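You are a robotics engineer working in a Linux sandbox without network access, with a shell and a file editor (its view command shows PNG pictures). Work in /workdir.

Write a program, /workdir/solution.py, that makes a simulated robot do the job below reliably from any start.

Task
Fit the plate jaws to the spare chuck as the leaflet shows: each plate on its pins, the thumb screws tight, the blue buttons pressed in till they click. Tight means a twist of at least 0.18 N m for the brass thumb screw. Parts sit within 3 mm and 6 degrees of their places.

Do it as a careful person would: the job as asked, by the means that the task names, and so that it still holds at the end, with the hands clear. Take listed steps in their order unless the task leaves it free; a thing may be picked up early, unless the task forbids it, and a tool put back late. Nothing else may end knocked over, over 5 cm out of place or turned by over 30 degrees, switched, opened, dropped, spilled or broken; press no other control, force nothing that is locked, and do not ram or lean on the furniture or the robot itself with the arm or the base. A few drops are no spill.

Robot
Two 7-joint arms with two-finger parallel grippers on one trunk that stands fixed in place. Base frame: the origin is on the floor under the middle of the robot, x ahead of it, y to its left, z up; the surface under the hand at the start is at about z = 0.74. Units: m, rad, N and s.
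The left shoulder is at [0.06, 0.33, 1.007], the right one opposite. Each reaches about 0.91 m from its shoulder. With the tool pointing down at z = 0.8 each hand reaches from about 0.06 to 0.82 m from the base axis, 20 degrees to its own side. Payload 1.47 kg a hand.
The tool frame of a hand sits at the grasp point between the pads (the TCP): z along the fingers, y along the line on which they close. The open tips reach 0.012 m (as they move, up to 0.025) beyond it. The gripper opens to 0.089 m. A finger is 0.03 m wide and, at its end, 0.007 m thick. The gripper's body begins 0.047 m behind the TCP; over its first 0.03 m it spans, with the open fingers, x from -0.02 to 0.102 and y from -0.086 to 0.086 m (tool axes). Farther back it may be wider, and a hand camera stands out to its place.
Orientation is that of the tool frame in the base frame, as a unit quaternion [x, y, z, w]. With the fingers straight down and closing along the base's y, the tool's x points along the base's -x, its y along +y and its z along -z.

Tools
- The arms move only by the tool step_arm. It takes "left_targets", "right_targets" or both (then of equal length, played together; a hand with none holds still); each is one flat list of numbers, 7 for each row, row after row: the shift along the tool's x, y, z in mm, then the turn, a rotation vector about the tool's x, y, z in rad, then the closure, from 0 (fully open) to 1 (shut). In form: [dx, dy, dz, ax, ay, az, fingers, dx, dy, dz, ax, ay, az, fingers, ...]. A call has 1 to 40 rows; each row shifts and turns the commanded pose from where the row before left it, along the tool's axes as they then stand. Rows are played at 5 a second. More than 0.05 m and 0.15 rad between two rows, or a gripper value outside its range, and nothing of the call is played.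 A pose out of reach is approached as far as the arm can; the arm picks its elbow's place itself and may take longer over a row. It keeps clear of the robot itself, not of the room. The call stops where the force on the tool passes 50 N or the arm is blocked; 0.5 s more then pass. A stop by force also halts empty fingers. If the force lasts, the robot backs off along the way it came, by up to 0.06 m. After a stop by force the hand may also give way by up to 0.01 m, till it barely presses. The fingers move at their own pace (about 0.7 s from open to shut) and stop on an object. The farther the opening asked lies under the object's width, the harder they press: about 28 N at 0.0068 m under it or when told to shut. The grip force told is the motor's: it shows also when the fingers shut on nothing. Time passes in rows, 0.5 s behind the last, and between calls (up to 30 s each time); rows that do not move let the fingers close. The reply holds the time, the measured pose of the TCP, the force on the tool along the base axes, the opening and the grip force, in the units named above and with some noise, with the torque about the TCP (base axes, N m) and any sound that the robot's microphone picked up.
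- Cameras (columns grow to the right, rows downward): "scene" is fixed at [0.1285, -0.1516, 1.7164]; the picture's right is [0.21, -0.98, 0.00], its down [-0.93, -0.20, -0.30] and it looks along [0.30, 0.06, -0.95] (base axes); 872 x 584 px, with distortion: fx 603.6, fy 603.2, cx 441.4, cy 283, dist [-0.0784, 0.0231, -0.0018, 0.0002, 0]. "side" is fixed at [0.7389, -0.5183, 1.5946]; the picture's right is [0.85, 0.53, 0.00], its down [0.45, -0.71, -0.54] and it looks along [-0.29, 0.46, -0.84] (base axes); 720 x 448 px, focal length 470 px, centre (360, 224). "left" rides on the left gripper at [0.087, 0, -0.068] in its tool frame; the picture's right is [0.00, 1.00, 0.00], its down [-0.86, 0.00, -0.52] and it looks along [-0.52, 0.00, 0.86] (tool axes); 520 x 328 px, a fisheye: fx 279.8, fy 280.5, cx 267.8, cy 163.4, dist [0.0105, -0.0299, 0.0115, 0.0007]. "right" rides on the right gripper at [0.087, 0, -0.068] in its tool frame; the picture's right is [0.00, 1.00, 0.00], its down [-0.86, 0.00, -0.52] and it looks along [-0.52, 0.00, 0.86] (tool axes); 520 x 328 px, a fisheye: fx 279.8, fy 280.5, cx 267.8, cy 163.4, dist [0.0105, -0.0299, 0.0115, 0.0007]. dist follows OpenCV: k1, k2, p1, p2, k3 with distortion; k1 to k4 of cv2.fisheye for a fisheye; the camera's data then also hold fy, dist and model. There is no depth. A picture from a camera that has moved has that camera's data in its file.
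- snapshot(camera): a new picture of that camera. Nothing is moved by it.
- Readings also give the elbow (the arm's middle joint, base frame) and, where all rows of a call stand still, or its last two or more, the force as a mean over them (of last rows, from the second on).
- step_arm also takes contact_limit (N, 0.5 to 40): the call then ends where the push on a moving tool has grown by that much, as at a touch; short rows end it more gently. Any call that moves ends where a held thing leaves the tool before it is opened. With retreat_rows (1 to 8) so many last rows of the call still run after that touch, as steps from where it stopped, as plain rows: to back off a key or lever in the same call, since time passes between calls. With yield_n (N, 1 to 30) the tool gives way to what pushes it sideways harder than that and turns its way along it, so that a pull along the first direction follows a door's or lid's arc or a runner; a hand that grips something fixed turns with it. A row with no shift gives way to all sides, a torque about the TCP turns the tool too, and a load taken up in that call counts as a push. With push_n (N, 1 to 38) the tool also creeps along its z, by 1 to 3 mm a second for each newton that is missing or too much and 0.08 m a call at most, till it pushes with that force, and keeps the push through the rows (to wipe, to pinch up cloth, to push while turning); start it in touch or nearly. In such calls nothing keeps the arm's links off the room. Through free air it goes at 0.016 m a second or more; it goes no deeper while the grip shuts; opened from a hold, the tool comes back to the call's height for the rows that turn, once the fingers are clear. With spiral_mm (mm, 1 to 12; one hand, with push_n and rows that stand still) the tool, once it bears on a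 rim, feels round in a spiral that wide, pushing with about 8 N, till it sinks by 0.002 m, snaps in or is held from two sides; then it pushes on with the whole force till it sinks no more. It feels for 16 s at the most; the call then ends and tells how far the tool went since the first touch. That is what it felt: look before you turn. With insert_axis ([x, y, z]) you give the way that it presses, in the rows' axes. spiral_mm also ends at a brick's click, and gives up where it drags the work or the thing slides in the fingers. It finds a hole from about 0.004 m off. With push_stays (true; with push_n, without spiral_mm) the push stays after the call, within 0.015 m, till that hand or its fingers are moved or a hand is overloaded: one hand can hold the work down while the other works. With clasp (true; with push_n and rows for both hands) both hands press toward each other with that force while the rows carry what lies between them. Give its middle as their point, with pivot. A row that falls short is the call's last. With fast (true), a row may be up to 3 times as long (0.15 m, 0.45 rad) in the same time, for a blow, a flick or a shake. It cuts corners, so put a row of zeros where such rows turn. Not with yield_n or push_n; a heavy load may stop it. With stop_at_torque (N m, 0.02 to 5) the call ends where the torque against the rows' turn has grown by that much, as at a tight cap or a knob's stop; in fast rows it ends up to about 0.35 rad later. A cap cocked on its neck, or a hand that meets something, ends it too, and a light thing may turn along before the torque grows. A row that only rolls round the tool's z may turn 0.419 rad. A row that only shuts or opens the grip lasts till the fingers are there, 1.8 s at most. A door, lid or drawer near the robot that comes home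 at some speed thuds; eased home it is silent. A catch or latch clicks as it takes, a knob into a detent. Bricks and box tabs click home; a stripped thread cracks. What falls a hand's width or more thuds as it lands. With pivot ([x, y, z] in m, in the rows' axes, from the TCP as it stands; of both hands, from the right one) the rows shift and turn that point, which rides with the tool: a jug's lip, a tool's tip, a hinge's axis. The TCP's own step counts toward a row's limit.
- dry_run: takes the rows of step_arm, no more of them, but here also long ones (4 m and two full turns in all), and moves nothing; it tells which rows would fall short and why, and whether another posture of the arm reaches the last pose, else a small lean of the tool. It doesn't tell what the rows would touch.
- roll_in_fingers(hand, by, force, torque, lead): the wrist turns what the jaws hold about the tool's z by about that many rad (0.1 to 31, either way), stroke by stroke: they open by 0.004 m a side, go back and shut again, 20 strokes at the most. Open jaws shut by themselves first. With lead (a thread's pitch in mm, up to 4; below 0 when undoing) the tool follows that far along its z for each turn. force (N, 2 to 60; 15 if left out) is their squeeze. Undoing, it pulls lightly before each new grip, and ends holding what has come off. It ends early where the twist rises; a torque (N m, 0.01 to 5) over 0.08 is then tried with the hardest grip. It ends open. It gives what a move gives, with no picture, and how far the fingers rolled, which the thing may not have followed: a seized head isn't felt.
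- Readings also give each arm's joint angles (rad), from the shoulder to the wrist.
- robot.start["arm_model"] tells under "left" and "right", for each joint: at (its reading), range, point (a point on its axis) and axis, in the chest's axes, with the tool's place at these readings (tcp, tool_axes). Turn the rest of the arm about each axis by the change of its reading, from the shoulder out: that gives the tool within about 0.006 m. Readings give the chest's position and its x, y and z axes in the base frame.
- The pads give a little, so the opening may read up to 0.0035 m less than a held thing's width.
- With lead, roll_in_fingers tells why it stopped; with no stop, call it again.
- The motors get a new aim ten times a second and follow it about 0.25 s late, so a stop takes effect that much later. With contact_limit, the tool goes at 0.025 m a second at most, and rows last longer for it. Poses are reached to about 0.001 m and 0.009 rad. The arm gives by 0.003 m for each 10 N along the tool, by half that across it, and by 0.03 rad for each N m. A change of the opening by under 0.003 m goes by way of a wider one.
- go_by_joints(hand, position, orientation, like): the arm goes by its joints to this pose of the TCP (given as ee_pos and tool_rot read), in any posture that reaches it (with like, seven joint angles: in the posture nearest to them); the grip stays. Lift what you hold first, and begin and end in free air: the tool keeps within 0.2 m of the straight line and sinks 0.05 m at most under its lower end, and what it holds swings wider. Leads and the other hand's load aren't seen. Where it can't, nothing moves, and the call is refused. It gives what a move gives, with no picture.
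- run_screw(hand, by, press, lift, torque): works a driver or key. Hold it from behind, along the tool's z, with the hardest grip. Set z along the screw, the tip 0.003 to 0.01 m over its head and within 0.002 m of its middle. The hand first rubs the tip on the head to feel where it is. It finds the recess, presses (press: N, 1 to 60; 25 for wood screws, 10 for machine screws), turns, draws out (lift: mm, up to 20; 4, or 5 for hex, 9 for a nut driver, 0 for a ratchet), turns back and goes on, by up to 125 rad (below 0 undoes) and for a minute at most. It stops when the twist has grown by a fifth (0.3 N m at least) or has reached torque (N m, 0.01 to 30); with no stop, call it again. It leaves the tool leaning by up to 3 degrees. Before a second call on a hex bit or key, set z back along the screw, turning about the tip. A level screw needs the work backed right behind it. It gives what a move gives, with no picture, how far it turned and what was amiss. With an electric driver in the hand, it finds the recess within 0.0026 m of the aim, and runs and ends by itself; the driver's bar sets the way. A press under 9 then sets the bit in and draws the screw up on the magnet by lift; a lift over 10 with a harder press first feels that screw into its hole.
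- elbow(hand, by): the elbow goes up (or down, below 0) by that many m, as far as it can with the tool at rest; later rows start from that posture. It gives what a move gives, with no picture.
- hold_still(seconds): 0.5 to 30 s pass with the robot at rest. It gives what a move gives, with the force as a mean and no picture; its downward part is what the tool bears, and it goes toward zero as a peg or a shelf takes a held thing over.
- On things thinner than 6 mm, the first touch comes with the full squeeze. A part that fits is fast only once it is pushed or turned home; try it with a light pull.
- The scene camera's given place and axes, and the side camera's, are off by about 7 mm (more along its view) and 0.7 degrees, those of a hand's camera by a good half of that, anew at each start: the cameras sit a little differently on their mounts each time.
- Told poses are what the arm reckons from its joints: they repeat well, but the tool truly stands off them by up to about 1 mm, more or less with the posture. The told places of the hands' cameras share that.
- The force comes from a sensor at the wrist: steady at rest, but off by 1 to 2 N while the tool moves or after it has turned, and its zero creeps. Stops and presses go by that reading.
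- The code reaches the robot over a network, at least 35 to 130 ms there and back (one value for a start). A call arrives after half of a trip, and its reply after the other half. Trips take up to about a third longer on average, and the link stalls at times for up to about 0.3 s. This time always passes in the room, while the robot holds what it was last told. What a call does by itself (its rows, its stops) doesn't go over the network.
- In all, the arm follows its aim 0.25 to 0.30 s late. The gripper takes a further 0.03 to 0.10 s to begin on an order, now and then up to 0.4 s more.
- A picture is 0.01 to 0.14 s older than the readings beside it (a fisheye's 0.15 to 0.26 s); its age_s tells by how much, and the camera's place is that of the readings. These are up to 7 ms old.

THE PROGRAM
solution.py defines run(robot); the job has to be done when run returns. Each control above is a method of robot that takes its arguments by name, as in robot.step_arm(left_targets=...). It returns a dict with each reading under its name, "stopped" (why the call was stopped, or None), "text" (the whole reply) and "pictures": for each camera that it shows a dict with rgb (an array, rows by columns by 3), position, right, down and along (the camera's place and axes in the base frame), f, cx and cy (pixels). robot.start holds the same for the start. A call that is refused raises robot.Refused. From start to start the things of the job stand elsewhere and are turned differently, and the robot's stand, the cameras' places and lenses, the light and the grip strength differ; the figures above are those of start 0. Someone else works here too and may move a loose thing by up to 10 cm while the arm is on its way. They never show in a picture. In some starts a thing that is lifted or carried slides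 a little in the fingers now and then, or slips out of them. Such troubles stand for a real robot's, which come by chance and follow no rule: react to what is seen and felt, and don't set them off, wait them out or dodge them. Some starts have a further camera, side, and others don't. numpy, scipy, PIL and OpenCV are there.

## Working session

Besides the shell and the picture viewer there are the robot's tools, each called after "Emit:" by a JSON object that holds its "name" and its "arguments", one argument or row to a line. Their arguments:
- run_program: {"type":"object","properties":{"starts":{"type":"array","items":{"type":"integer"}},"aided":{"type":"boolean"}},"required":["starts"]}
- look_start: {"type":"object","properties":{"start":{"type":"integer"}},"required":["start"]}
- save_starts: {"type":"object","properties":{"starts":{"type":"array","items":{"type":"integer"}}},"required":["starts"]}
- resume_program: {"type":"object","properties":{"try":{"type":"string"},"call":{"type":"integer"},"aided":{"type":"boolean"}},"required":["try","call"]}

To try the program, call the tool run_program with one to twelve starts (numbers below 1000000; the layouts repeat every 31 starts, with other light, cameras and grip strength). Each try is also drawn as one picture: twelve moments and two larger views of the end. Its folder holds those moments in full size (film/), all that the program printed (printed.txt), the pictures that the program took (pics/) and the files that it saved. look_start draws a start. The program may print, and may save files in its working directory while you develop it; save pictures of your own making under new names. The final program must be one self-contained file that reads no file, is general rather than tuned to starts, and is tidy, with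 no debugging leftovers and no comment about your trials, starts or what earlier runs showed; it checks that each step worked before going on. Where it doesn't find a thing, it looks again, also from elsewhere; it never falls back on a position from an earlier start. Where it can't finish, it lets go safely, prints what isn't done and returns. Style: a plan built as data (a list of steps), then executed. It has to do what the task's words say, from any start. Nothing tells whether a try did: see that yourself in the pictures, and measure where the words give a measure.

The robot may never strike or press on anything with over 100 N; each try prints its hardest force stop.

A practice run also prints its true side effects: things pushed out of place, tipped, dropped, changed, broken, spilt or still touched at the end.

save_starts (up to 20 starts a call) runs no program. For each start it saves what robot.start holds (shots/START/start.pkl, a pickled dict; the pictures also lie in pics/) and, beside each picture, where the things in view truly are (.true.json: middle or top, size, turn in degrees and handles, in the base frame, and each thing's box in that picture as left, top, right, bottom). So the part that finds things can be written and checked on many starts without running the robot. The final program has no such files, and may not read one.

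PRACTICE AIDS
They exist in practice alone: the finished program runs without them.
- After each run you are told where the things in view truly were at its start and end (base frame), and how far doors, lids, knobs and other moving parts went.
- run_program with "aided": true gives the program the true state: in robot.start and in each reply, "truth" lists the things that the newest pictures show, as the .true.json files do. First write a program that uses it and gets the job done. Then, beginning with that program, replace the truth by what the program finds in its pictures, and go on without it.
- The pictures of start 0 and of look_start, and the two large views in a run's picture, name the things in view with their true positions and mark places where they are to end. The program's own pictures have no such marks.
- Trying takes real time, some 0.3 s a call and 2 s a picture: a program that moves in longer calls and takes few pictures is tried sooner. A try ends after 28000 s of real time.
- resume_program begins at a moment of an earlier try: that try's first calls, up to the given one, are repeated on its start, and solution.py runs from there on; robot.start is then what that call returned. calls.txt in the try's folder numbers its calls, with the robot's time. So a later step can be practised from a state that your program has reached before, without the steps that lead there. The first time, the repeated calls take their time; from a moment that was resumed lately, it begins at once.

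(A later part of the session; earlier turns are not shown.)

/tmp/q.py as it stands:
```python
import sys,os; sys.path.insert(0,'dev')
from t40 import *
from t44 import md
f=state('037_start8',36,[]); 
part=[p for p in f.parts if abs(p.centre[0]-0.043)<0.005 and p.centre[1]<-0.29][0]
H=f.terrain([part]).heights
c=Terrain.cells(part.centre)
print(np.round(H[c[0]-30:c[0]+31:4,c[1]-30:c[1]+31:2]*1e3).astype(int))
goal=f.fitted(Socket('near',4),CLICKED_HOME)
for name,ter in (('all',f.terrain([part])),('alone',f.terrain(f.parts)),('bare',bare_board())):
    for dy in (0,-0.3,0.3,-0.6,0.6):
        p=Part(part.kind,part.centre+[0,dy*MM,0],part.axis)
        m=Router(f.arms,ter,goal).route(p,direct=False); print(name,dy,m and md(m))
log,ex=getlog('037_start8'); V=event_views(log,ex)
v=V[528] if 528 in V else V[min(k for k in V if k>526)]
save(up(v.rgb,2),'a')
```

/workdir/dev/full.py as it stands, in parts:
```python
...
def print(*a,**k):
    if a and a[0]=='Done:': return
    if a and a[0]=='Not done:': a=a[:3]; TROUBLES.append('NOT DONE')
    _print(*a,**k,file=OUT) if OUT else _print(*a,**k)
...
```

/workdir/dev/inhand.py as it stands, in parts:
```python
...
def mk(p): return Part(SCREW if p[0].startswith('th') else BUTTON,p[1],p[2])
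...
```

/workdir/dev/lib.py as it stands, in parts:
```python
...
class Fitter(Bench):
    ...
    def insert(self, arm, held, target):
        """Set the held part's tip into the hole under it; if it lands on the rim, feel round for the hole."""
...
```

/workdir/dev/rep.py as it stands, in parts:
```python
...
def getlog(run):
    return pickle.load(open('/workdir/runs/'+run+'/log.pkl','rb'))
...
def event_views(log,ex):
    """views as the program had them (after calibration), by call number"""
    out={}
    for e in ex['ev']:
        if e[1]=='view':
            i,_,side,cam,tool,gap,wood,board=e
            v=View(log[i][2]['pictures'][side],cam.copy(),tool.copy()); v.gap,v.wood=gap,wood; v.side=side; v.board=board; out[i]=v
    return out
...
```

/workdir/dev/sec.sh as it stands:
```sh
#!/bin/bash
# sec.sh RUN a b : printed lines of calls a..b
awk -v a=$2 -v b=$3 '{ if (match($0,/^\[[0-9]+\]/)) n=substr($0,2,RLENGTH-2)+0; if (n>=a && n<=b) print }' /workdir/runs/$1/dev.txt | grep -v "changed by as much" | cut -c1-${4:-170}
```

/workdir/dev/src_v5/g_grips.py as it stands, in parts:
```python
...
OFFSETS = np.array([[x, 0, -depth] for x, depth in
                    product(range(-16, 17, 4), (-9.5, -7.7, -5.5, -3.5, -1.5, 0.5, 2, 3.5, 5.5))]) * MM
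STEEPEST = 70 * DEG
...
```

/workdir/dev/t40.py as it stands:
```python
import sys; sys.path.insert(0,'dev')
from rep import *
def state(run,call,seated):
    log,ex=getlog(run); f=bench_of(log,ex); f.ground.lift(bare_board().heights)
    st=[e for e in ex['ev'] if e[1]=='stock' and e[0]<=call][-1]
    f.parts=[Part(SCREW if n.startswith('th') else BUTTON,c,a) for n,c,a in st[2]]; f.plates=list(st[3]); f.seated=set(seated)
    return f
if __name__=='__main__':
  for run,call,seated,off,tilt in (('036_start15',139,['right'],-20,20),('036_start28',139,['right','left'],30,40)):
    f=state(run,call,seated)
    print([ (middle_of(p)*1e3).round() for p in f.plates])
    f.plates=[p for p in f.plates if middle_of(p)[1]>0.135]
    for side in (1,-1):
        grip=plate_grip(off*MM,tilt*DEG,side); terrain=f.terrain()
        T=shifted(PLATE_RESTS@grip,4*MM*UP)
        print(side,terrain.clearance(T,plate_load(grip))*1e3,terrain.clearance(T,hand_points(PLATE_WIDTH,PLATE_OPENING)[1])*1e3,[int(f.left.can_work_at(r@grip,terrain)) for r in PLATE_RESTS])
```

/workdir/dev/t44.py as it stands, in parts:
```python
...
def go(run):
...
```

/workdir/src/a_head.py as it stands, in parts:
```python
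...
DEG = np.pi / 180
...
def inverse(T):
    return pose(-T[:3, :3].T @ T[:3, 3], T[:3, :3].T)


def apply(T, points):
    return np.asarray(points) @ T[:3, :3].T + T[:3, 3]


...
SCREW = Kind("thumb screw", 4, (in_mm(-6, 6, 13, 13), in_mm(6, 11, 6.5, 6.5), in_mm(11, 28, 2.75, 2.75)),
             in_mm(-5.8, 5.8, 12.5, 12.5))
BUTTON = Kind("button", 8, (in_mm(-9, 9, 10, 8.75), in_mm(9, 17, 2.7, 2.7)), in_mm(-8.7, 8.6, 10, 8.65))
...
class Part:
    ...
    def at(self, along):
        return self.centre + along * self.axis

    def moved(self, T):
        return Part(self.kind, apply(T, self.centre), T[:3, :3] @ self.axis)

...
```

View /workdir/v/a.png

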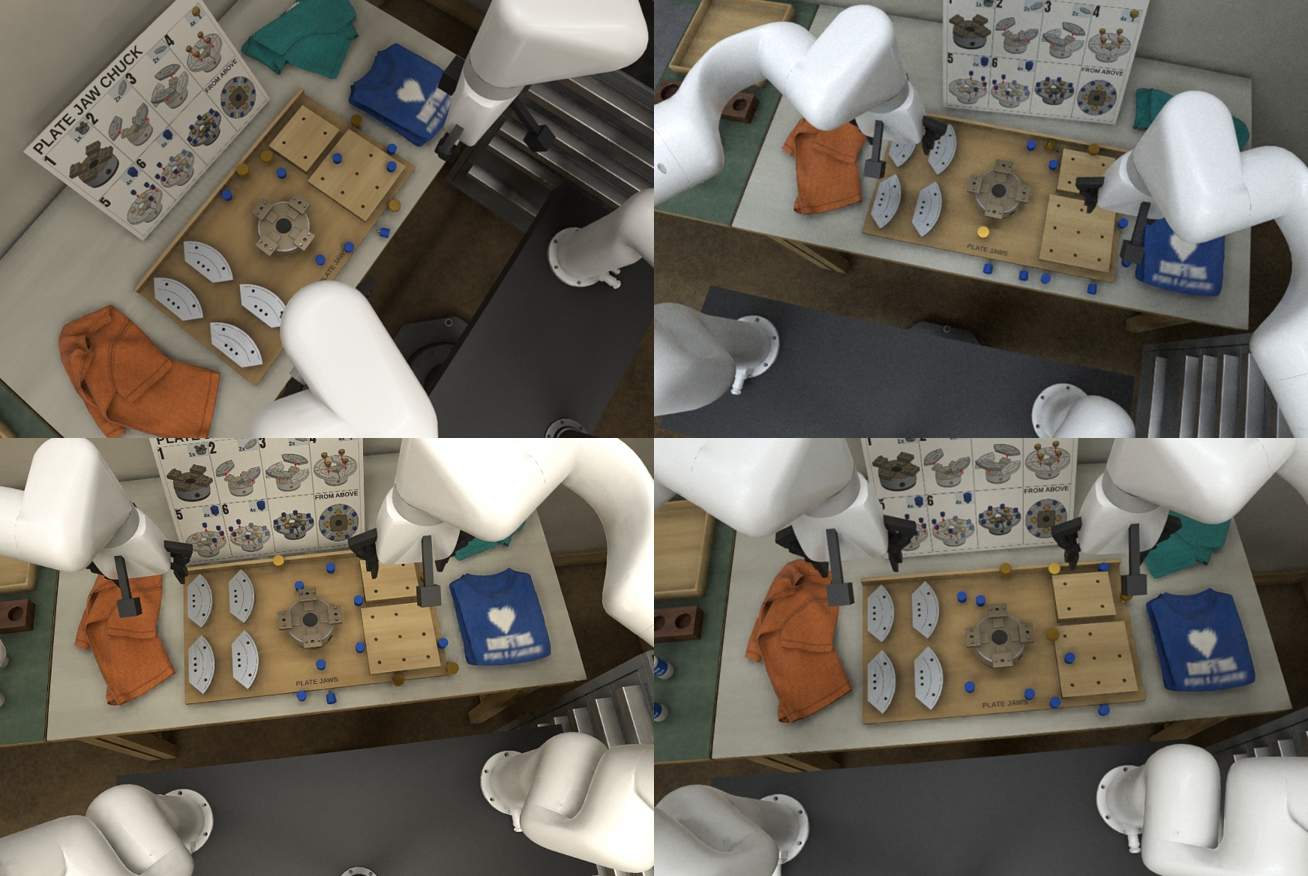

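```bash
cd /workdir; cat util.py | head -12; sed -i "s/^save(up(v.rgb,2),'a')/im=cv2.resize(v.rgb,None,fx=2,fy=2,interpolation=cv2.INTER_CUBIC)\ncs=cv2.findContours((H>0.041).astype(np.uint8),cv2.RETR_LIST,cv2.CHAIN_APPROX_NONE)[0]\nfor c in cs:\n  P=c[::3,0,::-1]*MM+Terrain.CORNER; P=P[P[:,1]<-0.29]\n  for z,col in ((0,(255,0,0)),(0.042,(255,255,0))):\n    for q in v.project(np.c_[P,np.full(len(P),z)])*2: cv2.circle(im,tuple(q.astype(int)),1,col,-1)\nsave('a',im)/" /tmp/q.py; python /tmp/q.py >/dev/null
```

```text
import pickle, numpy as np, cv2, json
from PIL import Image
def load(s): return pickle.load(open(f'/workdir/shots/{s}/start.pkl','rb'))
def up(im,k): return cv2.resize(im,None,fx=k,fy=k,interpolation=cv2.INTER_CUBIC)
def save(n,im): Image.fromarray(im).save('/workdir/v/'+n+'.png')
def truth(s):
    out=[]
    import glob
    for f in sorted(glob.glob(f'/workdir/shots/{s}/pics/*.true.json')):
        for t in json.load(open(f))['things']:
            if not any(o['name']==t['name'] and o['centre']==t['centre'] for o in out): out.append(t)
    return out
```

View /workdir/v/a.png

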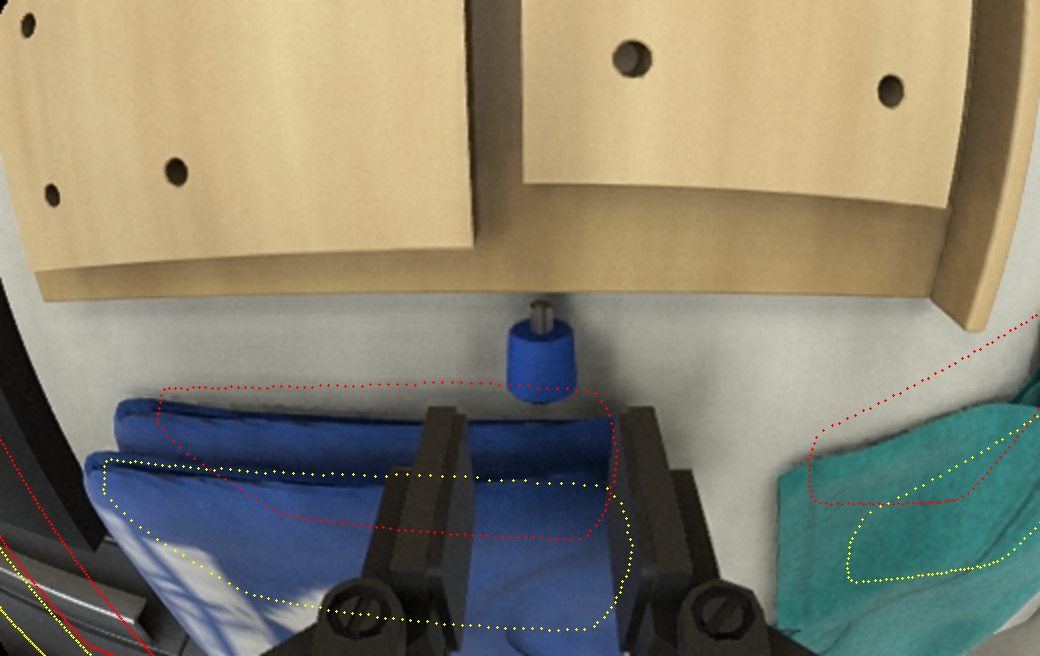

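```bash
cd /workdir; tail -qn1 runs/037*/printed.txt; grep -h "cpu" runs/037*/printed.txt; sed -i 's/product(range(-16, 17, 4), (-9.5/product(range(-16, 17, 2), (-9.5/' src/g_grips.py; ./build.sh dev/rec.py dev/full.py; python /tmp/q.py | tail -15; cat > /tmp/q2.py <<'E'
import sys; sys.path.insert(0,'dev')
from t44 import *
for r in sys.argv[1:]:
    t=time.time(); print(*go(r)[1],sep='\n'); print(r,time.time()-t)
E
python /tmp/q2.py 037_start8 037_start0
```

```text
calls 260 real 773
calls 505 real 1726
calls 558 real 2008
calls 505 real 1721
calls 618 real 2130
calls 562 real 1766
STOPPED sim t 547.0 cpu 52
STOPPED sim t 1036.3 cpu 44
FINISHED sim t 1158.5 cpu 38
FINISHED sim t 1001.1 cpu 33
FINISHED sim t 1296.7 cpu 48
FINISHED sim t 1092.2 cpu 43
all 0 bu[  43 -301    9] l83 r r24 yaw 90 tilt -6
all -0.3 bu[  43 -301    9] l83 r r24 yaw 90 tilt -6
all 0.3 bu[  43 -301    9] l83 r r24 yaw 90 tilt -6
all -0.6 bu[  43 -302    9] l83 r r24 yaw 90 tilt -6
all 0.6 bu[  43 -300    9] l83 r r24 yaw 90 tilt -6
alone 0 bu[  43 -301    9] l83 r r24 yaw 90 tilt -6
alone -0.3 bu[  43 -301    9] l83 r r24 yaw 90 tilt -6
alone 0.3 bu[  43 -301    9] l83 r r24 yaw 90 tilt -6
alone -0.6 bu[  43 -302    9] l83 r r24 yaw 90 tilt -6
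alone 0.6 bu[  43 -300    9] l83 r r24 yaw 90 tilt -6
bare 0 bu[  43 -301    9] l83 r r15 yaw 90 tilt 43
bare -0.3 bu[  43 -301    9] l83 r r15 yaw 90 tilt 43
bare 0.3 bu[  43 -301    9] l83 r r15 yaw 90 tilt 43
bare -0.6 bu[  43 -302    9] l83 r r15 yaw 90 tilt 43
bare 0.6 bu[  43 -300    9] l83 r r15 yaw 90 tilt 43
bu[  43 -301    9] l83 r r24 yaw 90 tilt -6
bu[  89 -232   45] l90 r r15 yaw 90 tilt 59
bu[ -35 -302    9] l82 r r23 yaw 90 tilt -17
bu[  89 -232   45] l90 r r15 yaw 90 tilt 59
th[129   4  26] l67 r r10 yaw -170 tilt -7
bu[  53 -113   29] l0 r r10 yaw 90 tilt 0
bu[ 93 -57  29] l0 r r9 yaw 0 tilt 0
||
037_start8 8.714401483535767
bu[ -89 -303    9] l180 r r24 yaw 90 tilt -20
bu[  89 -232   45] l90 r r15 yaw 90 tilt 59
th[  48 -305    6] l180 r r21 yaw 90 tilt -9
th[  89 -232   48] l90 r r11 yaw 90 tilt 49
bu[-162  -87    9] l84 r r19 yaw 2 tilt -5
bu[-110 -161   36] l90 l r15 yaw 180 tilt -29
bu[-162  -10    9] l84 r r19 yaw 0 tilt 4
bu[-110 -161   36] l90 l r15 yaw 180 tilt -29
bu[-162 -236    9] l84 r r19 yaw -1 tilt -5
bu[-110 -161   36] l90 l r15 yaw 180 tilt -29
th[148 -93  26] l65 r r23 yaw -19 tilt 0
th[  89 -138   48] l90 r r11 yaw -90 tilt 49
th[-94  15  40] l0 r r8 yaw 15 tilt 0
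||
037_start0 19.48768424987793
```

Emit:
{"name": "run_program", "arguments": {
  "starts": [31,50,37,40,41,57],
  "aided": true
}}

```text
start 31: the program ran to its end; ended at 1442 s after 726 calls; force stops 0; side effects: none; picture: runs/038_start31/film.png
truly, at the start (base frame, m): aluminium jaw plate middle [0.423, 0.123, 0.765], turned -90.0 degrees; aluminium jaw plate middle [0.571, 0.123, 0.765], turned -90.0 degrees; aluminium jaw plate middle [0.423, 0.03, 0.765], turned -90.0 degrees; aluminium jaw plate middle [0.571, 0.03, 0.765], turned -90.0 degrees; brass thumb screw middle [0.633, -0.307, 0.769], turned 20.0 degrees; brass thumb screw middle [0.533, -0.419, 0.757], turned -9.0 degrees; brass thumb screw middle [0.629, -0.217, 0.761], turned 10.0 degrees; brass thumb screw middle [0.391, -0.1, 0.769], turned 16.0 degrees; blue rubber button middle [0.396, -0.418, 0.753], turned -109.0 degrees; blue rubber button middle [0.326, -0.124, 0.749], turned -88.0 degrees; blue rubber button middle [0.474, -0.394, 0.765], turned 41.0 degrees; blue rubber button middle [0.327, -0.351, 0.749], turned 83.0 degrees; blue rubber button middle [0.581, -0.223, 0.765], turned 161.0 degrees; blue rubber button middle [0.619, -0.166, 0.765], turned 134.0 degrees; blue rubber button middle [0.323, -0.248, 0.753], turned -6.0 degrees; blue rubber button middle [0.327, -0.202, 0.749], turned 87.0 degrees
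truly, at the end (base frame, m): aluminium jaw plate middle [0.552, -0.121, 0.817], turned -6.0 degrees; aluminium jaw plate middle [0.419, -0.108, 0.817], turned 174.0 degrees; aluminium jaw plate middle [0.492, -0.047, 0.817], turned 84.0 degrees; aluminium jaw plate middle [0.479, -0.181, 0.817], turned -96.0 degrees; brass thumb screw middle [0.491, -0.061, 0.822], turned 8.0 degrees; brass thumb screw middle [0.431, -0.109, 0.822], turned 28.0 degrees; brass thumb screw middle [0.48, -0.168, 0.822], turned 151.0 degrees; brass thumb screw middle [0.539, -0.12, 0.822], turned -6.0 degrees; blue rubber button middle [0.415, -0.071, 0.827], turned -85.0 degrees; blue rubber button middle [0.514, -0.193, 0.827], turned 101.0 degrees; blue rubber button middle [0.408, -0.143, 0.827], turned -131.0 degrees; blue rubber button middle [0.529, -0.044, 0.827], turned -147.0 degrees; blue rubber button middle [0.563, -0.086, 0.827], turned 113.0 degrees; blue rubber button middle [0.556, -0.158, 0.827], turned -135.0 degrees; blue rubber button middle [0.457, -0.036, 0.827], turned -6.0 degrees; blue rubber button middle [0.442, -0.185, 0.827], turned 171.0 degrees
[364] set a thumb screw into the left plate: the right arm was stopped in row 8 (right hand): the held thing left the tool; the commanded pose is now the measured one
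[677] press button 2 into the near plate: the button did not click
FINISHED sim t 1441.5 cpu 55
calls 727 real 2210

start 50: the program ran to its end; ended at 1276 s after 663 calls; force stops 0; side effects: none; picture: runs/038_start50/film.png
truly, at the start (base frame, m): aluminium jaw plate middle [0.423, 0.223, 0.765], turned -90.0 degrees; aluminium jaw plate middle [0.571, 0.223, 0.765], turned -90.0 degrees; aluminium jaw plate middle [0.423, 0.13, 0.765], turned -90.0 degrees; aluminium jaw plate middle [0.571, 0.13, 0.765], turned -90.0 degrees; brass thumb screw middle [0.715, -0.223, 0.757], turned 4.0 degrees; brass thumb screw middle [0.528, -0.319, 0.757], turned -77.0 degrees; brass thumb screw middle [0.469, -0.114, 0.769], turned -115.0 degrees; brass thumb screw middle [0.614, -0.026, 0.769], turned 136.0 degrees; blue rubber button middle [0.367, -0.308, 0.753], turned -90.0 degrees; blue rubber button middle [0.349, -0.193, 0.765], turned -11.0 degrees; blue rubber button middle [0.37, -0.025, 0.765], turned -40.0 degrees; blue rubber button middle [0.473, -0.318, 0.753], turned 81.0 degrees; blue rubber button middle [0.636, -0.174, 0.765], turned 179.0 degrees; blue rubber button middle [0.437, -0.254, 0.77], turned -90.0 degrees; blue rubber button middle [0.357, 0.044, 0.765], turned -107.0 degrees; blue rubber button middle [0.322, -0.267, 0.753], turned -13.0 degrees
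truly, at the end (base frame, m): aluminium jaw plate middle [0.418, -0.014, 0.817], turned 178.0 degrees; aluminium jaw plate middle [0.553, -0.017, 0.817], turned -2.0 degrees; aluminium jaw plate middle [0.484, -0.083, 0.817], turned -92.0 degrees; aluminium jaw plate middle [0.488, 0.052, 0.817], turned 88.0 degrees; brass thumb screw middle [0.484, -0.069, 0.822], turned 96.0 degrees; brass thumb screw middle [0.432, -0.014, 0.822], turned 44.0 degrees; brass thumb screw middle [0.54, -0.017, 0.822], turned -170.0 degrees; brass thumb screw middle [0.487, 0.039, 0.822], turned 153.0 degrees; blue rubber button middle [0.409, -0.049, 0.827], turned -135.0 degrees; blue rubber button middle [0.452, 0.061, 0.827], turned 4.0 degrees; blue rubber button middle [0.562, 0.019, 0.827], turned -131.0 degrees; blue rubber button middle [0.559, -0.053, 0.827], turned -2.0 degrees; blue rubber button middle [0.448, -0.089, 0.827], turned 155.0 degrees; blue rubber button middle [0.52, -0.091, 0.827], turned -89.0 degrees; blue rubber button middle [0.524, 0.058, 0.827], turned -95.0 degrees; blue rubber button middle [0.412, 0.023, 0.827], turned 92.0 degrees

FINISHED sim t 1275.7 cpu 42
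calls 664 real 1916

start 37: the program ran to its end; ended at 375 s after 188 calls; force stops 0; side effects: none; picture: runs/038_start37/film.png
truly, at the start (base frame, m): aluminium jaw plate middle [0.323, 0.223, 0.765], turned -90.0 degrees; aluminium jaw plate middle [0.471, 0.223, 0.765], turned -90.0 degrees; aluminium jaw plate middle [0.323, 0.13, 0.765], turned -90.0 degrees; aluminium jaw plate middle [0.471, 0.13, 0.765], turned -90.0 degrees; brass thumb screw middle [0.438, -0.314, 0.757], turned 101.0 degrees; brass thumb screw middle [0.416, -0.116, 0.769], turned -4.0 degrees; brass thumb screw middle [0.519, -0.08, 0.769], turned 117.0 degrees; brass thumb screw middle [0.377, -0.278, 0.77], turned -75.0 degrees; blue rubber button middle [0.535, -0.187, 0.765], turned 95.0 degrees; blue rubber button middle [0.366, -0.109, 0.761], turned 178.0 degrees; blue rubber button middle [0.253, 0.022, 0.765], turned -6.0 degrees; blue rubber button middle [0.232, -0.22, 0.749], turned -82.0 degrees; blue rubber button middle [0.255, -0.036, 0.765], turned -78.0 degrees; blue rubber button middle [0.228, -0.099, 0.749], turned 75.0 degrees; blue rubber button middle [0.281, 0.06, 0.765], turned 47.0 degrees; blue rubber button middle [0.252, -0.283, 0.765], turned -107.0 degrees
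truly, at the end (base frame, m): aluminium jaw plate middle [0.323, 0.223, 0.765], turned -90.0 degrees; aluminium jaw plate middle [0.471, 0.223, 0.765], turned -90.0 degrees; aluminium jaw plate middle [0.323, 0.13, 0.765], turned -90.0 degrees; aluminium jaw plate middle [0.471, 0.13, 0.765], turned -90.0 degrees; brass thumb screw middle [0.444, -0.235, 0.774], turned -6.0 degrees; brass thumb screw middle [0.416, -0.116, 0.769], turned -4.0 degrees; brass thumb screw middle [0.519, -0.08, 0.769], turned 118.0 degrees; brass thumb screw middle [0.377, -0.278, 0.77], turned -75.0 degrees; blue rubber button middle [0.535, -0.187, 0.765], turned 95.0 degrees; blue rubber button middle [0.292, -0.215, 0.774], turned 40.0 degrees; blue rubber button middle [0.253, 0.022, 0.765], turned -6.0 degrees; blue rubber button middle [0.232, -0.22, 0.749], turned -80.0 degrees; blue rubber button middle [0.255, -0.036, 0.765], turned -78.0 degrees; blue rubber button middle [0.228, -0.099, 0.749], turned 75.0 degrees; blue rubber button middle [0.281, 0.06, 0.765], turned 47.0 degrees; blue rubber button middle [0.252, -0.283, 0.765], turned -107.0 degrees
[80] stand awkward screws and buttons in the racks: the button cannot be put down as it is held
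[99] stand awkward screws and buttons in the racks: the button cannot be put down as it is held
[120] stand awkward screws and buttons in the racks: the button cannot be put down as it is held
[139] stand awkward screws and buttons in the racks: the button cannot be put down as it is held
[177] stand awkward screws and buttons in the racks: the left arm was stopped in row 27 (left hand): the held thing left the tool; the commanded pose is now the measured one
[188] stand awkward screws and buttons in the racks: the left arm falls short of a pose
STOPPED sim t 374.7 cpu 27
calls 189 real 447

start 40: the program ran to its end; ended at 1178 s after 584 calls; force stops 0; side effects: none; picture: runs/038_start40/film.png
truly, at the start (base frame, m): aluminium jaw plate middle [0.323, 0.223, 0.765], turned -90.0 degrees; aluminium jaw plate middle [0.471, 0.223, 0.765], turned -90.0 degrees; aluminium jaw plate middle [0.323, 0.13, 0.765], turned -90.0 degrees; aluminium jaw plate middle [0.471, 0.13, 0.765], turned -90.0 degrees; brass thumb screw middle [0.528, -0.02, 0.769], turned -82.0 degrees; brass thumb screw middle [0.59, -0.257, 0.757], turned 117.0 degrees; brass thumb screw middle [0.413, -0.173, 0.769], turned -34.0 degrees; brass thumb screw middle [0.26, -0.192, 0.768], turned 37.0 degrees; blue rubber button middle [0.25, -0.07, 0.765], turned 26.0 degrees; blue rubber button middle [0.248, 0.04, 0.765], turned -80.0 degrees; blue rubber button middle [0.285, -0.254, 0.77], turned -90.0 degrees; blue rubber button middle [0.211, -0.276, 0.753], turned -72.0 degrees; blue rubber button middle [0.516, -0.104, 0.761], turned -62.0 degrees; blue rubber button middle [0.501, 0.031, 0.765], turned 114.0 degrees; blue rubber button middle [0.481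, -0.048, 0.765], turned -152.0 degrees; blue rubber button middle [0.227, -0.013, 0.749], turned 91.0 degrees
truly, at the end (base frame, m): aluminium jaw plate middle [0.454, -0.019, 0.817], turned -3.0 degrees; aluminium jaw plate middle [0.319, -0.012, 0.817], turned 177.0 degrees; aluminium jaw plate middle [0.382, -0.083, 0.817], turned -93.0 degrees; aluminium jaw plate middle [0.39, 0.051, 0.817], turned 87.0 degrees; brass thumb screw middle [0.389, 0.038, 0.822], turned -65.0 degrees; brass thumb screw middle [0.332, -0.013, 0.822], turned 109.0 degrees; brass thumb screw middle [0.383, -0.07, 0.822], turned -15.0 degrees; brass thumb screw middle [0.44, -0.019, 0.822], turned 42.0 degrees; blue rubber button middle [0.355, 0.061, 0.827], turned 70.0 degrees; blue rubber button middle [0.427, 0.056, 0.827], turned -80.0 degrees; blue rubber button middle [0.31, -0.048, 0.827], turned -60.0 degrees; blue rubber button middle [0.418, -0.093, 0.827], turned 152.0 degrees; blue rubber button middle [0.463, 0.016, 0.827], turned -123.0 degrees; blue rubber button middle [0.459, -0.056, 0.827], turned 71.0 degrees; blue rubber button middle [0.314, 0.024, 0.827], turned -93.0 degrees; blue rubber button middle [0.346, -0.089, 0.827], turned 104.0 degrees
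[456] press button 1 into the far plate: the button did not click
FINISHED sim t 1178.0 cpu 33
calls 585 real 1999

start 41: the program ran to its end; ended at 1112 s after 565 calls; force stops 0; side effects: none; picture: runs/038_start41/film.png
truly, at the start (base frame, m): aluminium jaw plate middle [0.473, 0.273, 0.765], turned -90.0 degrees; aluminium jaw plate middle [0.621, 0.273, 0.765], turned -90.0 degrees; aluminium jaw plate middle [0.473, 0.18, 0.765], turned -90.0 degrees; aluminium jaw plate middle [0.621, 0.18, 0.765], turned -90.0 degrees; brass thumb screw middle [0.532, -0.071, 0.769], turned -76.0 degrees; brass thumb screw middle [0.662, 0.106, 0.769], turned 126.0 degrees; brass thumb screw middle [0.646, -0.063, 0.769], turned -81.0 degrees; brass thumb screw middle [0.566, -0.249, 0.757], turned -173.0 degrees; blue rubber button middle [0.638, -0.224, 0.765], turned 97.0 degrees; blue rubber button middle [0.508, -0.254, 0.753], turned 4.0 degrees; blue rubber button middle [0.414, 0.096, 0.765], turned -148.0 degrees; blue rubber button middle [0.602, -0.075, 0.765], turned -120.0 degrees; blue rubber button middle [0.73, -0.219, 0.749], turned 95.0 degrees; blue rubber button middle [0.676, 0.045, 0.765], turned 74.0 degrees; blue rubber button middle [0.448, -0.058, 0.765], turned -141.0 degrees; blue rubber button middle [0.396, -0.287, 0.753], turned -77.0 degrees
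truly, at the end (base frame, m): aluminium jaw plate middle [0.603, 0.032, 0.817], turned -2.0 degrees; aluminium jaw plate middle [0.468, 0.038, 0.817], turned 177.0 degrees; aluminium jaw plate middle [0.533, -0.032, 0.817], turned -93.0 degrees; aluminium jaw plate middle [0.539, 0.103, 0.817], turned 87.0 degrees; brass thumb screw middle [0.59, 0.033, 0.822], turned -131.0 degrees; brass thumb screw middle [0.538, 0.089, 0.822], turned 108.0 degrees; brass thumb screw middle [0.534, -0.019, 0.822], turned -26.0 degrees; brass thumb screw middle [0.482, 0.037, 0.822], turned -99.0 degrees; blue rubber button middle [0.459, 0.002, 0.827], turned 52.0 degrees; blue rubber button middle [0.462, 0.074, 0.827], turned 6.0 degrees; blue rubber button middle [0.575, 0.108, 0.827], turned -102.0 degrees; blue rubber button middle [0.612, 0.068, 0.827], turned 165.0 degrees; blue rubber button middle [0.569, -0.041, 0.827], turned -20.0 degrees; blue rubber button middle [0.609, -0.004, 0.827], turned 149.0 degrees; blue rubber button middle [0.497, -0.038, 0.827], turned -141.0 degrees; blue rubber button middle [0.503, 0.112, 0.827], turned -129.0 degrees
[441] press button 2 into the far plate: the right arm falls short of a pose
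[458] press button 2 into the far plate: the button did not click
FINISHED sim t 1111.9 cpu 34
calls 566 real 1795

start 57: the program ran to its end; ended at 1014 s after 509 calls; force stops 0; side effects: none; picture: runs/038_start57/film.png
truly, at the start (base frame, m): aluminium jaw plate middle [0.473, 0.273, 0.765], turned -90.0 degrees; aluminium jaw plate middle [0.621, 0.273, 0.765], turned -90.0 degrees; aluminium jaw plate middle [0.473, 0.18, 0.765], turned -90.0 degrees; aluminium jaw plate middle [0.621, 0.18, 0.765], turned -90.0 degrees; brass thumb screw middle [0.405, -0.063, 0.769], turned 77.0 degrees; brass thumb screw middle [0.631, -0.03, 0.769], turned 7.0 degrees; brass thumb screw middle [0.417, 0.07, 0.769], turned 116.0 degrees; brass thumb screw middle [0.653, -0.185, 0.774], turned -90.0 degrees; blue rubber button middle [0.672, 0.119, 0.765], turned -81.0 degrees; blue rubber button middle [0.424, -0.256, 0.753], turned -56.0 degrees; blue rubber button middle [0.67, -0.041, 0.765], turned -172.0 degrees; blue rubber button middle [0.656, 0.027, 0.765], turned -134.0 degrees; blue rubber button middle [0.382, -0.152, 0.75], turned 87.0 degrees; blue rubber button middle [0.509, -0.061, 0.765], turned -2.0 degrees; blue rubber button middle [0.554, -0.267, 0.753], turned 172.0 degrees; blue rubber button middle [0.38, -0.001, 0.753], turned -114.0 degrees
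truly, at the end (base frame, m): aluminium jaw plate middle [0.602, 0.033, 0.817], turned -3.0 degrees; aluminium jaw plate middle [0.468, 0.039, 0.817], turned 177.0 degrees; aluminium jaw plate middle [0.532, -0.032, 0.817], turned -93.0 degrees; aluminium jaw plate middle [0.538, 0.103, 0.817], turned 87.0 degrees; brass thumb screw middle [0.589, 0.033, 0.822], turned 29.0 degrees; brass thumb screw middle [0.533, -0.018, 0.822], turned 13.0 degrees; brass thumb screw middle [0.538, 0.09, 0.822], turned 127.0 degrees; brass thumb screw middle [0.481, 0.038, 0.822], turned -91.0 degrees; blue rubber button middle [0.611, 0.068, 0.827], turned -37.0 degrees; blue rubber button middle [0.459, 0.003, 0.827], turned -101.0 degrees; blue rubber button middle [0.574, 0.108, 0.827], turned -142.0 degrees; blue rubber button middle [0.608, -0.004, 0.827], turned -149.0 degrees; blue rubber button middle [0.568, -0.041, 0.827], turned 162.0 degrees; blue rubber button middle [0.496, -0.037, 0.827], turned -48.0 degrees; blue rubber button middle [0.462, 0.075, 0.827], turned -5.0 degrees; blue rubber button middle [0.502, 0.112, 0.827], turned 171.0 degrees

FINISHED sim t 1013.5 cpu 30
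calls 510 real 1663
```

```bash
cd /workdir; cut -c1-210 runs/038_start37/dev.txt | sed -n '14,125p'
```

```text
        new th[  54.  -299.6    6.1] lean 180 h 0
        new th[ -11.5 -256.9   37.5] lean 42 h -59
[36] OK find the plates, screws and buttons t 59
[36]   carry th[  54.  -299.6    6.1] lean 180 h 0 | right w6 risk 19.2 bend 150 x -8 d -13.4 yaw -90 tilt 29 roll 0 -> th[  89.  -235.    49.2] lean 115 h 90 t 40.3
[39]       straighten right 0.7 -> 0.0  33.8s
[42]       straighten right 1.8 -> 0.0  4.0s
[44]     confirm th ok share 0.41 shift [-0.16  1.12 -0.02] ang 4.3
[45]     feel 5N left 0.8 F [-0.1 -0.1 -0.1] gap 14.3
[46]     grasp gap 5.7 force 27.0 stray 0.0
[47]     feel 10N left 0.7 F [ 0.  -0.2 -0.6] gap 5.7
[49]       row 7 (right hand): the force on the tool changed by as much as was asked 
[49]     feel 3N left 0.8 F [-0.   0.2  0.4] gap 5.7
[57]   stock: 3 views, 4 plates, 4 screws, 8 buttons, 0.4s
        new th[  91.4 -229.1   47.5] lean 88 h 87
[57]   carry th[  91.4 -229.1   47.5] lean 88 h 87 | right w26 risk 11.0 bend 40 x -4 d 2.0 yaw 87 tilt 48 roll 0 -> th[  60.4 -220.    51.7] lean 0 h -180 t 112.0
[61]     confirm th ok share 0.45 shift [0.08 0.62 0.03] ang 2.8
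[62]     feel 5N left 1.1 F [-0.  -0.1  0.2] gap 35.1
[63]     grasp gap 26.0 force 27.8 stray 0.2
[64]     feel 10N left 0.9 F [ 0.   0.1 -0.8] gap 26.0
[68]     in hand share 0.64 shift [-0.6   0.23  0.41] ang 0.8 tip [-0.29  0.23  0.16]
[70]       row 4 (right hand): the force on the tool changed by as much as was asked 
[70]     feel 3N left 8.4 F [ 0.  -0.1 -0.6] gap 26.0
[72]       row 3 (right hand): the force on the tool changed by as much as was asked 
[72]     feel 6N left 32.9 F [ 0.4 -0.  -0.3] gap 26.0
[75]     confirm th ok share 0.79 shift [-1.81 -0.3   0.28] ang 1.5
[75]   carry bu[-18.5 -90.1  21.7] lean 82 h -90 | right w20 risk 18.8 bend 90 x 2 d 5.5 yaw -90 tilt -7 roll 0 -> bu[-110.  -161.    35.6] lean 90 h 0 t 160.2
[77]     confirm bu ok share 0.94 shift [-0.02 -0.15 -0.01] ang 1.6
[78]     feel 5N left 0.7 F [-0.  -0.2  0.1] gap 28.9
[79]     grasp gap 20.0 force 27.6 stray 0.3
[80]     feel 10N left 0.8 F [ 0.1 -0.1 -0.3] gap 20.0
[80] TROUBLE stand awkward screws and buttons in the racks: the button cannot be put down as it is held t 173
[82]     feel 10N left 0.8 F [ 0.2  0.2 -0.3] gap 20.0
[84]       row 5 (right hand): the force on the tool changed by as much as was asked 
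[84]     feel 4N left 0.7 F [-0.  -0.1  0.2] gap 20.0
[88]     chuck [ 0.21 -0.16] yaw -0.02
[88]   inspect True
[94]   stock: 3 views, 4 plates, 4 screws, 8 buttons, 0.6s
        new bu[-18.9 -90.7  21.6] lean 84 h -89
[94] OK look again t 197
[94]   carry bu[-18.9 -90.7  21.6] lean 84 h -89 | right w20 risk 18.8 bend 90 x 2 d 5.5 yaw -89 tilt -5 roll 0 -> bu[-110.  -161.    35.6] lean 90 h 0 t 197.1
[96]     confirm bu ok share 0.89 shift [-0.07  0.33 -0.01] ang 2.3
[97]     feel 5N left 0.6 F [-0.1  0.   0.1] gap 28.9
[98]     grasp gap 20.0 force 28.1 stray 0.4
[99]     feel 10N left 1.2 F [ 0.   0.2 -0. ] gap 20.0
[99] TROUBLE stand awkward screws and buttons in the racks: the button cannot be put down as it is held t 207
[101]     feel 10N left 0.4 F [-0.2  0.2 -0.2] gap 20.0
[103]     feel 4N left 0.7 F [0.2 0.1 0.1] gap 20.0
[107]     chuck [0.2  0.03] yaw 0.02
[107]   inspect True
[113]   stock: 3 views, 4 plates, 4 screws, 8 buttons, 0.7s
        new bu[-19.  -91.2  21.3] lean 85 h -88
[113] OK look again t 231
[113]   carry bu[-19.  -91.2  21.3] lean 85 h -88 | right w20 risk 18.8 bend 90 x 2 d 5.5 yaw -88 tilt -4 roll 0 -> bu[-110.  -161.    35.6] lean 90 h 0 t 230.6
[115]       straighten right 0.6 -> 0.0  5.0s
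[117]     confirm bu ok share 0.86 shift [-0.    0.56  0.01] ang 2.4
[118]     feel 5N left 1.3 F [-0.2  0.3  0.1] gap 29.1
[119]     grasp gap 20.0 force 27.7 stray 0.1
[120]     feel 10N left 1.1 F [ 0.2 -0.1 -0.2] gap 20.0
[120] TROUBLE stand awkward screws and buttons in the racks: the button cannot be put down as it is held t 243
[122]     feel 10N left 1.1 F [ 0.1 -0.   0. ] gap 20.0
[124]       row 6 (right hand): the force on the tool changed by as much as was asked 
[124]     feel 4N left 0.8 F [0.2 0.1 0.4] gap 20.0
[128]     chuck [ 0.38 -0.18] yaw -0.02
[128]   inspect True
[134]   stock: 3 views, 4 plates, 4 screws, 8 buttons, 0.6s
        new bu[-19.8 -90.5  21.7] lean 83 h -89
[134] OK look again t 268
[134]   carry bu[-19.8 -90.5  21.7] lean 83 h -89 | right w20 risk 18.8 bend 90 x 2 d 5.5 yaw -89 tilt -6 roll 0 -> bu[-110.  -161.    35.6] lean 90 h 0 t 267.8
[136]     confirm bu ok share 0.84 shift [-0.32  0.07 -0.09] ang 1.0
[137]     feel 5N left 0.6 F [-0.  -0.1  0.1] gap 29.1
[138]     grasp gap 20.0 force 27.7 stray 0.1
[139]     feel 10N left 0.5 F [ 0.   0.2 -0.4] gap 20.0
[139] TROUBLE stand awkward screws and buttons in the racks: the button cannot be put down as it is held t 277
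[141]     feel 10N left 0.5 F [ 0.3 -0.  -0.1] gap 20.0
[143]     feel 4N left 0.6 F [-0.2 -0.1 -0.1] gap 20.0
[147]     chuck [ 0.22 -0.  ] yaw 0.02
[147]   inspect True
[153]   stock: 3 views, 4 plates, 4 screws, 8 buttons, 0.6s
        new bu[-19.1 -90.7  21.7] lean 93 h -89
[153] OK look again t 301
[153]   carry bu[-19.1 -90.7  21.7] lean 93 h -89 | right w20 risk 19.3 bend 100 x 2 d 5.5 yaw -89 tilt -6 roll 0 -> bu[-110.  -161.    35.6] lean 90 h 0 t 301.4
[155]     confirm bu ok share 0.92 shift [-0.23  0.76  0.01] ang 11.0
[156]     feel 5N left 0.6 F [-0.1  0.   0.1] gap 28.3
[157]     grasp gap 20.0 force 28.4 stray 0.2
[158]     feel 10N left 0.3 F [ 0.1 -0.  -0.2] gap 20.0
[160]       row 7 (right hand): the force on the tool changed by as much as was asked 
[160]     feel 3N left 0.8 F [0.3 0.2 0.4] gap 20.0
[168]   stock: 3 views, 4 plates, 4 screws, 8 buttons, 0.4s
        new bu[-109.4 -161.4   34.6] lean 83 h 1
[168]   carry bu[-109.4 -161.4   34.6] lean 83 h 1 | left w20 risk 14.1 bend -60 x -14 d 0.5 yaw -178 tilt -23 roll 0 -> bu[ -99.6 -187.1   36.8] lean 0 h -180 t 71.1
[170]       straighten right 0.6 -> 0.0  3.8s
[173]     confirm bu ok share 0.77 shift [-0.47  0.56 -0.1 ] ang 6.9
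[174]     feel 5N left 0.4 F [ 0.1  0.3 -0.1] gap 28.9
[175]     grasp gap 20.0 force 27.5 stray 0.3
[176]     feel 10N left 0.3 F [-0.2 -0.1 -0.3] gap 20.0
[177]       row 27 (left hand): the held thing left the tool 
[177] TROUBLE stand awkward screws and buttons in the racks: the left arm was stopped in row 27 (left hand): the held thing left the tool; the commanded pose is now the measured one t 358
[182]       straighten left 0.6 -> 0.0  3.3s
[186]   stock: 2 views, 4 plates, 4 screws, 8 buttons, 0.3s
        new bu[ -89.6 -203.4   34.8] lean 82 h 131
[186] OK look again t 370
[186]   carry bu[ -89.6 -203.4   34.8] lean 82 h 131 | left w20 risk 15.8 bend -60 x -8 d -1.5 yaw -48 tilt -22 roll 0 -> bu[ -99.6 -187.1   36.8] lean 0 h -180 t 370.3
[188] TROUBLE stand awkward screws and buttons in the racks: the left arm falls short of a pose t 375
```

```bash
cd /workdir; for a in "31 660 700" "40 440 480" "41 432 480"; do set -- $a; echo "=== $1"; dev/sec.sh 038_start$1 $2 $3 170; done
```

```text
=== 31
[662]     chuck [1.03 0.39] yaw -6.00
[662]     confirm bu ok share 0.92 shift [-0.04 -0.18 -0.03] ang 2.4
[662] OK press button 1 into the near plate t 1317
[662]   carry bu[ -10.5 -279.2   28.4] lean 0 h -180 | right w20 risk 4.9 bend 0 x 8 d 5.5 yaw 90 tilt 0 roll 0 -> bu[-77.3 -27.6  90.8] lean 0 h -180 t 1317.4
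[664]     confirm bu ok share 1.00 shift [0.37 0.09 0.11] ang 1.2
[665]     feel 5N left 0.8 F [-0.2 -0.1  0.2] gap 29.7
[666]     grasp gap 19.9 force 21.6 stray 0.2
[667]     feel 10N left 0.7 F [ 0.3 -0.3 -0.7] gap 19.9
[669]     in hand share 0.82 shift [-0.89  0.27 -0.44] ang 5.2 tip [ 0.65  0.27 -0.51]
[671]     feel 3N left 1.2 F [ 2.1 -0.4  1.2] gap 19.9
[672]     feel 10N left 11.3 F [ 0.8 -0.2  1.1] gap 19.9
[674]     feel 18N left 10.8 F [-0.7 -0.5  1.4] gap 19.9
[675]        HEARD snap
[676]     feel 18N left 12.0 F [-0.6 -0.6  1.2] gap 19.9
[677]     feel 3N left 0.2 F [ 0.2 -0.1  0. ] gap 19.9
[677] TROUBLE press button 2 into the near plate: the button did not click t 1342
[679]     feel 10N left 0.7 F [ 0.  -0.  -0.5] gap 19.9
[681]     feel 4N left 0.7 F [ 0.3  0.3 -0.3] gap 19.9
[685]     chuck NOT LOCATED
[685]   inspect True
[691]   stock: 3 views, 0 plates, 0 screws, 1 buttons, 0.3s
        new bu[  -9.9 -301.8    9.7] lean 85 h 89
[691] OK look again t 1368
[691]   carry bu[  -9.9 -301.8    9.7] lean 85 h 89 | right w20 risk 19.7 bend -90 x 2 d 5.5 yaw -90 tilt 4 roll 0 -> bu[  89.  -232.    44.9] lean 90 h 90 t 1367.5
[693]     confirm bu ok share 0.93 shift [-0.24  0.93 -0.05] ang 1.9
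[694]     feel 5N left 0.7 F [-0.1 -0.1  0.5] gap 28.7
[695]     grasp gap 19.9 force 21.8 stray 0.0
[696]     feel 10N left 0.4 F [-0.1 -0.1 -0.6] gap 19.9
[698]     feel 3N left 0.8 F [0.9 0.  1.1] gap 19.9
=== 40
[440]     chuck [ 1.65 -1.07] yaw -3.80
[440]     confirm th ok share 0.84 shift [-0.14  0.71 -0.03] ang 3.2
[440] OK tighten the thumb screw of the near plate t 946
[440]   carry bu[116.3  46.1  28.7] lean 0 h -180 | right w20 risk 4.9 bend 0 x -8 d 5.5 yaw 30 tilt 0 roll 0 -> bu[ 74.1 -42.   90.8] lean 0 h -180 t 946.5
[442]     confirm bu ok share 0.82 shift [ 0.22 -0.58 -0.1 ] ang 6.2
[443]     feel 5N left 0.4 F [-0.   0.3  0.4] gap 28.8
[444]     grasp gap 20.0 force 27.7 stray 0.2
[445]     feel 10N left 0.4 F [ 0.  -0.2 -0.2] gap 20.0
[447]     in hand share 0.80 shift [-0.77  0.33 -0.46] ang 4.8 tip [ 0.66  0.33 -0.52]
[449]     feel 3N left 8.4 F [-0.3 -0.2  0.3] gap 20.0
[450]       row 2 (right hand): it sank and bears again, or is held from two sides 
[451]     feel 10N left 11.9 F [-0.4 -0.8  2. ] gap 20.0
[453]     feel 18N left 10.9 F [-0.   0.2  2. ] gap 20.0
[455]     feel 18N left 12.0 F [-0.   0.   0.9] gap 20.0
[456]     feel 3N left 1.2 F [-0.1  0.4 -0.3] gap 20.0
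[456] TROUBLE press button 1 into the far plate: the button did not click t 975
[458]     feel 10N left 0.4 F [-0.6 -0.3  0.1] gap 20.0
[460]     feel 4N left 0.7 F [-0.2  0.2 -0.1] gap 20.0
[464]     chuck [ 1.54 -1.24] yaw -3.22
[464]   inspect True
[470]   stock: 3 views, 0 plates, 0 screws, 8 buttons, 0.4s
        new bu[116.4  45.   28.3] lean 0 h -180
[470] OK look again t 999
[470]   carry bu[116.4  45.   28.3] lean 0 h -180 | right w20 risk 4.9 bend 0 x -8 d 5.5 yaw 30 tilt 0 roll 0 -> bu[ 74.4 -41.4  90.8] lean 0 h -180 t 998.9
[472]     confirm bu ok share 0.88 shift [-0.31 -1.48 -0.06] ang 5.8
[473]     feel 5N left 0.5 F [ 0.4 -0.   0. ] gap 29.6
[474]     grasp gap 20.0 force 27.7 stray 0.0
[475]     feel 10N left 0.4 F [-0.1  0.2  0.1] gap 20.0
[477]     in hand share 0.84 shift [-0.54  0.09 -0.66] ang 4.6 tip [ 0.83  0.09 -0.72]
[479]     feel 3N left 1.2 F [ 0.2 -0.5  0.9] gap 20.0
[480]     feel 10N left 11.3 F [-1.   0.1 -0. ] gap 20.0
=== 41
[432]     grasp gap 20.1 force 27.7 stray 0.1
[433]     feel 10N left 0.8 F [ 0.2 -0.2 -0.4] gap 20.1
[435]     in hand share 0.86 shift [-0.62  0.25 -0.5 ] ang 5.6 tip [ 1.02  0.25 -0.58]
[437]     feel 3N left 7.3 F [ 0.3 -0.  -0.2] gap 20.1
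[438]       row 2 (right hand): it sank and bears again, or is held from two sides HEARD snap
[441] TROUBLE press button 2 into the far plate: the right arm falls short of a pose t 904
[444]     chuck [ 0.48 -0.04] yaw -2.39
[444]   inspect True
[448]   stock: 2 views, 0 plates, 0 screws, 7 buttons, 0.3s
        new bu[76.3 32.9 90.7] lean 0 h -180
[448] OK look again t 917
[448]   carry bu[76.3 32.9 90.7] lean 0 h -180 | right w20 risk 4.9 bend 0 x -10 d 3.5 yaw 30 tilt 0 roll 0 -> bu[76.9 32.8 90.8] lean 0 h -180 t 917.3
[450]     confirm bu ok share 0.85 shift [-0.93 -0.92  0.  ] ang 4.5
[451]     feel 5N left 0.8 F [0.3 0.3 0. ] gap 28.8
[452]     grasp gap 20.1 force 28.2 stray 0.2
[453]     feel 10N left 11.9 F [ 0.  -0.1 -0.1] gap 20.1
[454]        HEARD snap
[455]     feel 18N left 12.0 F [-0.  -0.8  0.4] gap 20.1
[457]     feel 18N left 12.0 F [-7.75 -5.38 15.88] gap 20.1
[458]        HEARD pop
[458]     feel 3N left 0.4 F [ 0.2 -0.2 -0.2] gap 20.1
[458] TROUBLE press button 2 into the far plate: the button did not click t 939
[463]     chuck [0.48 0.03] yaw -2.18
[463]   inspect True
[467]   stock: 2 views, 0 plates, 0 screws, 7 buttons, 0.3s
        new bu[76.3 33.3 91.6] lean 0 h -180
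[467] OK look again t 954
[467]   carry bu[76.3 33.3 91.6] lean 0 h -180 | right w20 risk 4.8 bend 0 x -10 d 5.5 yaw 30 tilt 0 roll 0 -> bu[76.8 33.1 90.8] lean 0 h -180 t 954.1
[469]     confirm bu ok share 0.86 shift [-0.27 -1.3   0.05] ang 2.7
[470]     feel 5N left 0.5 F [-0.1  0.1 -0. ] gap 28.8
[471]     grasp gap 20.1 force 27.3 stray 0.2
[472]     feel 10N left 10.6 F [-0.4  0.3  0.4] gap 20.1
[475]     chuck [ 0.19 -1.06] yaw -2.22
[475]     confirm bu ok share 0.93 shift [-0.5  -0.35 -0.07] ang 6.8
[475] OK press button 2 into the far plate t 968
[475]   carry bu[-86.7 -93.2  28.7] lean 0 h -180 | right w20 risk 6.3 bend 0 x 0 d 0.5 yaw 30 tilt 0 roll 0 -> bu[-38.7 -74.6  90.8] lean 0 h -180 t 967.6
[477]     confirm bu NO share 0.53 shift [ 0.43 -0.17 -0.06] ang 8.5
```

```bash
cd /workdir; cat > dev/tilt.py <<'E'
import sys,os; sys.path.insert(0,'dev')
from rep import *
from inhand import mk
def cases(runs):
    for run in runs:
        log,ex=getlog(run); V=event_views(log,ex)
        for e in ex['ev']:
            if e[1]!='in_hand' or e[0] not in V: continue
            v=V[e[0]]; prior,est=mk(e[2]),mk(e[3]); T=log[e[0]][2].get('truth')
            if T is None: continue
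            T=T['things'] if isinstance(T,dict) else T
            mid=(prior.kind.sections[0][0]+prior.kind.tip)/2
            ts=[t for t in T if ('screw' if prior.kind is SCREW else 'button') in t['name']]
            if not ts: continue
            t=min(ts,key=lambda t:np.linalg.norm(apply(inverse(v.board@v.tool),t['centre'])-prior.at(mid)))
            yield run,e[0],v,prior,est,e[4],t
if __name__=='__main__':
  for kind in (BUTTON,SCREW):
    rows=[(t['tilt'],prior.moved(v.tool).lean/DEG,(np.arctan2(est.axis[0],est.axis[2])-np.arctan2(prior.axis[0],prior.axis[2]))/DEG,np.arctan2(prior.axis[0],prior.axis[2])/DEG,prior.centre[0]*1e3,share,run,i) for run,i,v,prior,est,share,t in cases(sorted(os.path.basename(p) for a in sys.argv[1:] for p in glob.glob('runs/'+a+'*'))) if prior.kind is kind]
    print(kind.name,len(rows)); A=np.array([r[:6] for r in rows])
    for tt in sorted(set(A[:,0])):
        s=A[:,0]==tt; print(' true',tt,'n',s.sum(),'est change mean %.1f sd %.1f'%(A[s,2].mean(),A[s,2].std()), [(r[6][2:],r[7],round(r[1]),round(r[2]),round(r[3])) for r in rows if r[0]==tt] if s.sum()<6 else '')
    s=A[:,0]<=1
    for lo,hi in ((-20,-6),(-6,2),(2,20)):
        m=s&(A[:,4]>=lo)&(A[:,4]<hi); print('  x',lo,hi,m.sum(),A[m,2].mean().round(1),A[m,2].std().round(1))
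E
python dev/tilt.py 034 037 038
```

```text
button 145
 true 0.0 n 28 est change mean 2.4 sd 3.7 
 true 1.0 n 73 est change mean 1.9 sd 3.8 
 true 2.0 n 29 est change mean -0.1 sd 3.8 
 true 3.0 n 7 est change mean -2.5 sd 3.4 
 true 4.0 n 7 est change mean -3.8 sd 3.7 
 true 10.0 n 1 est change mean 2.8 sd 0.0 [('8_start31', 67, 0, 3, 28)]
  x -20 -6 48 3.0 3.5
  x -6 2 16 1.9 4.4
  x 2 20 37 0.8 3.6
thumb screw 79
 true 0.0 n 31 est change mean 0.5 sd 0.9 
 true 1.0 n 28 est change mean -0.2 sd 1.5 
 true 2.0 n 9 est change mean -1.4 sd 2.1 
 true 3.0 n 4 est change mean 0.6 sd 3.4 [('4_start38', 73, 0, -1, 40), ('7_start27', 402, 0, 0, 40), ('7_start8', 75, 0, 6, -60), ('8_start31', 383, 0, -3, 0)]
 true 4.0 n 2 est change mean -5.1 sd 1.3 [('7_start20', 100, 0, -6, 40), ('8_start41', 275, 0, -4, 0)]
 true 5.0 n 2 est change mean -0.3 sd 1.0 [('4_start11', 177, 0, -1, 2), ('8_start31', 415, 0, 1, -20)]
 true 6.0 n 1 est change mean 1.6 sd 0.0 [('4_start11', 159, 0, 2, 0)]
 true 10.0 n 1 est change mean -8.9 sd 0.0 [('8_start40', 237, 0, -9, 20)]
 true 65.0 n 1 est change mean -2.3 sd 0.0 [('7_start27', 332, 0, -2, 0)]
  x -20 -6 33 0.3 1.0
  x -6 2 15 -0.3 1.2
  x 2 20 11 0.5 1.7
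```

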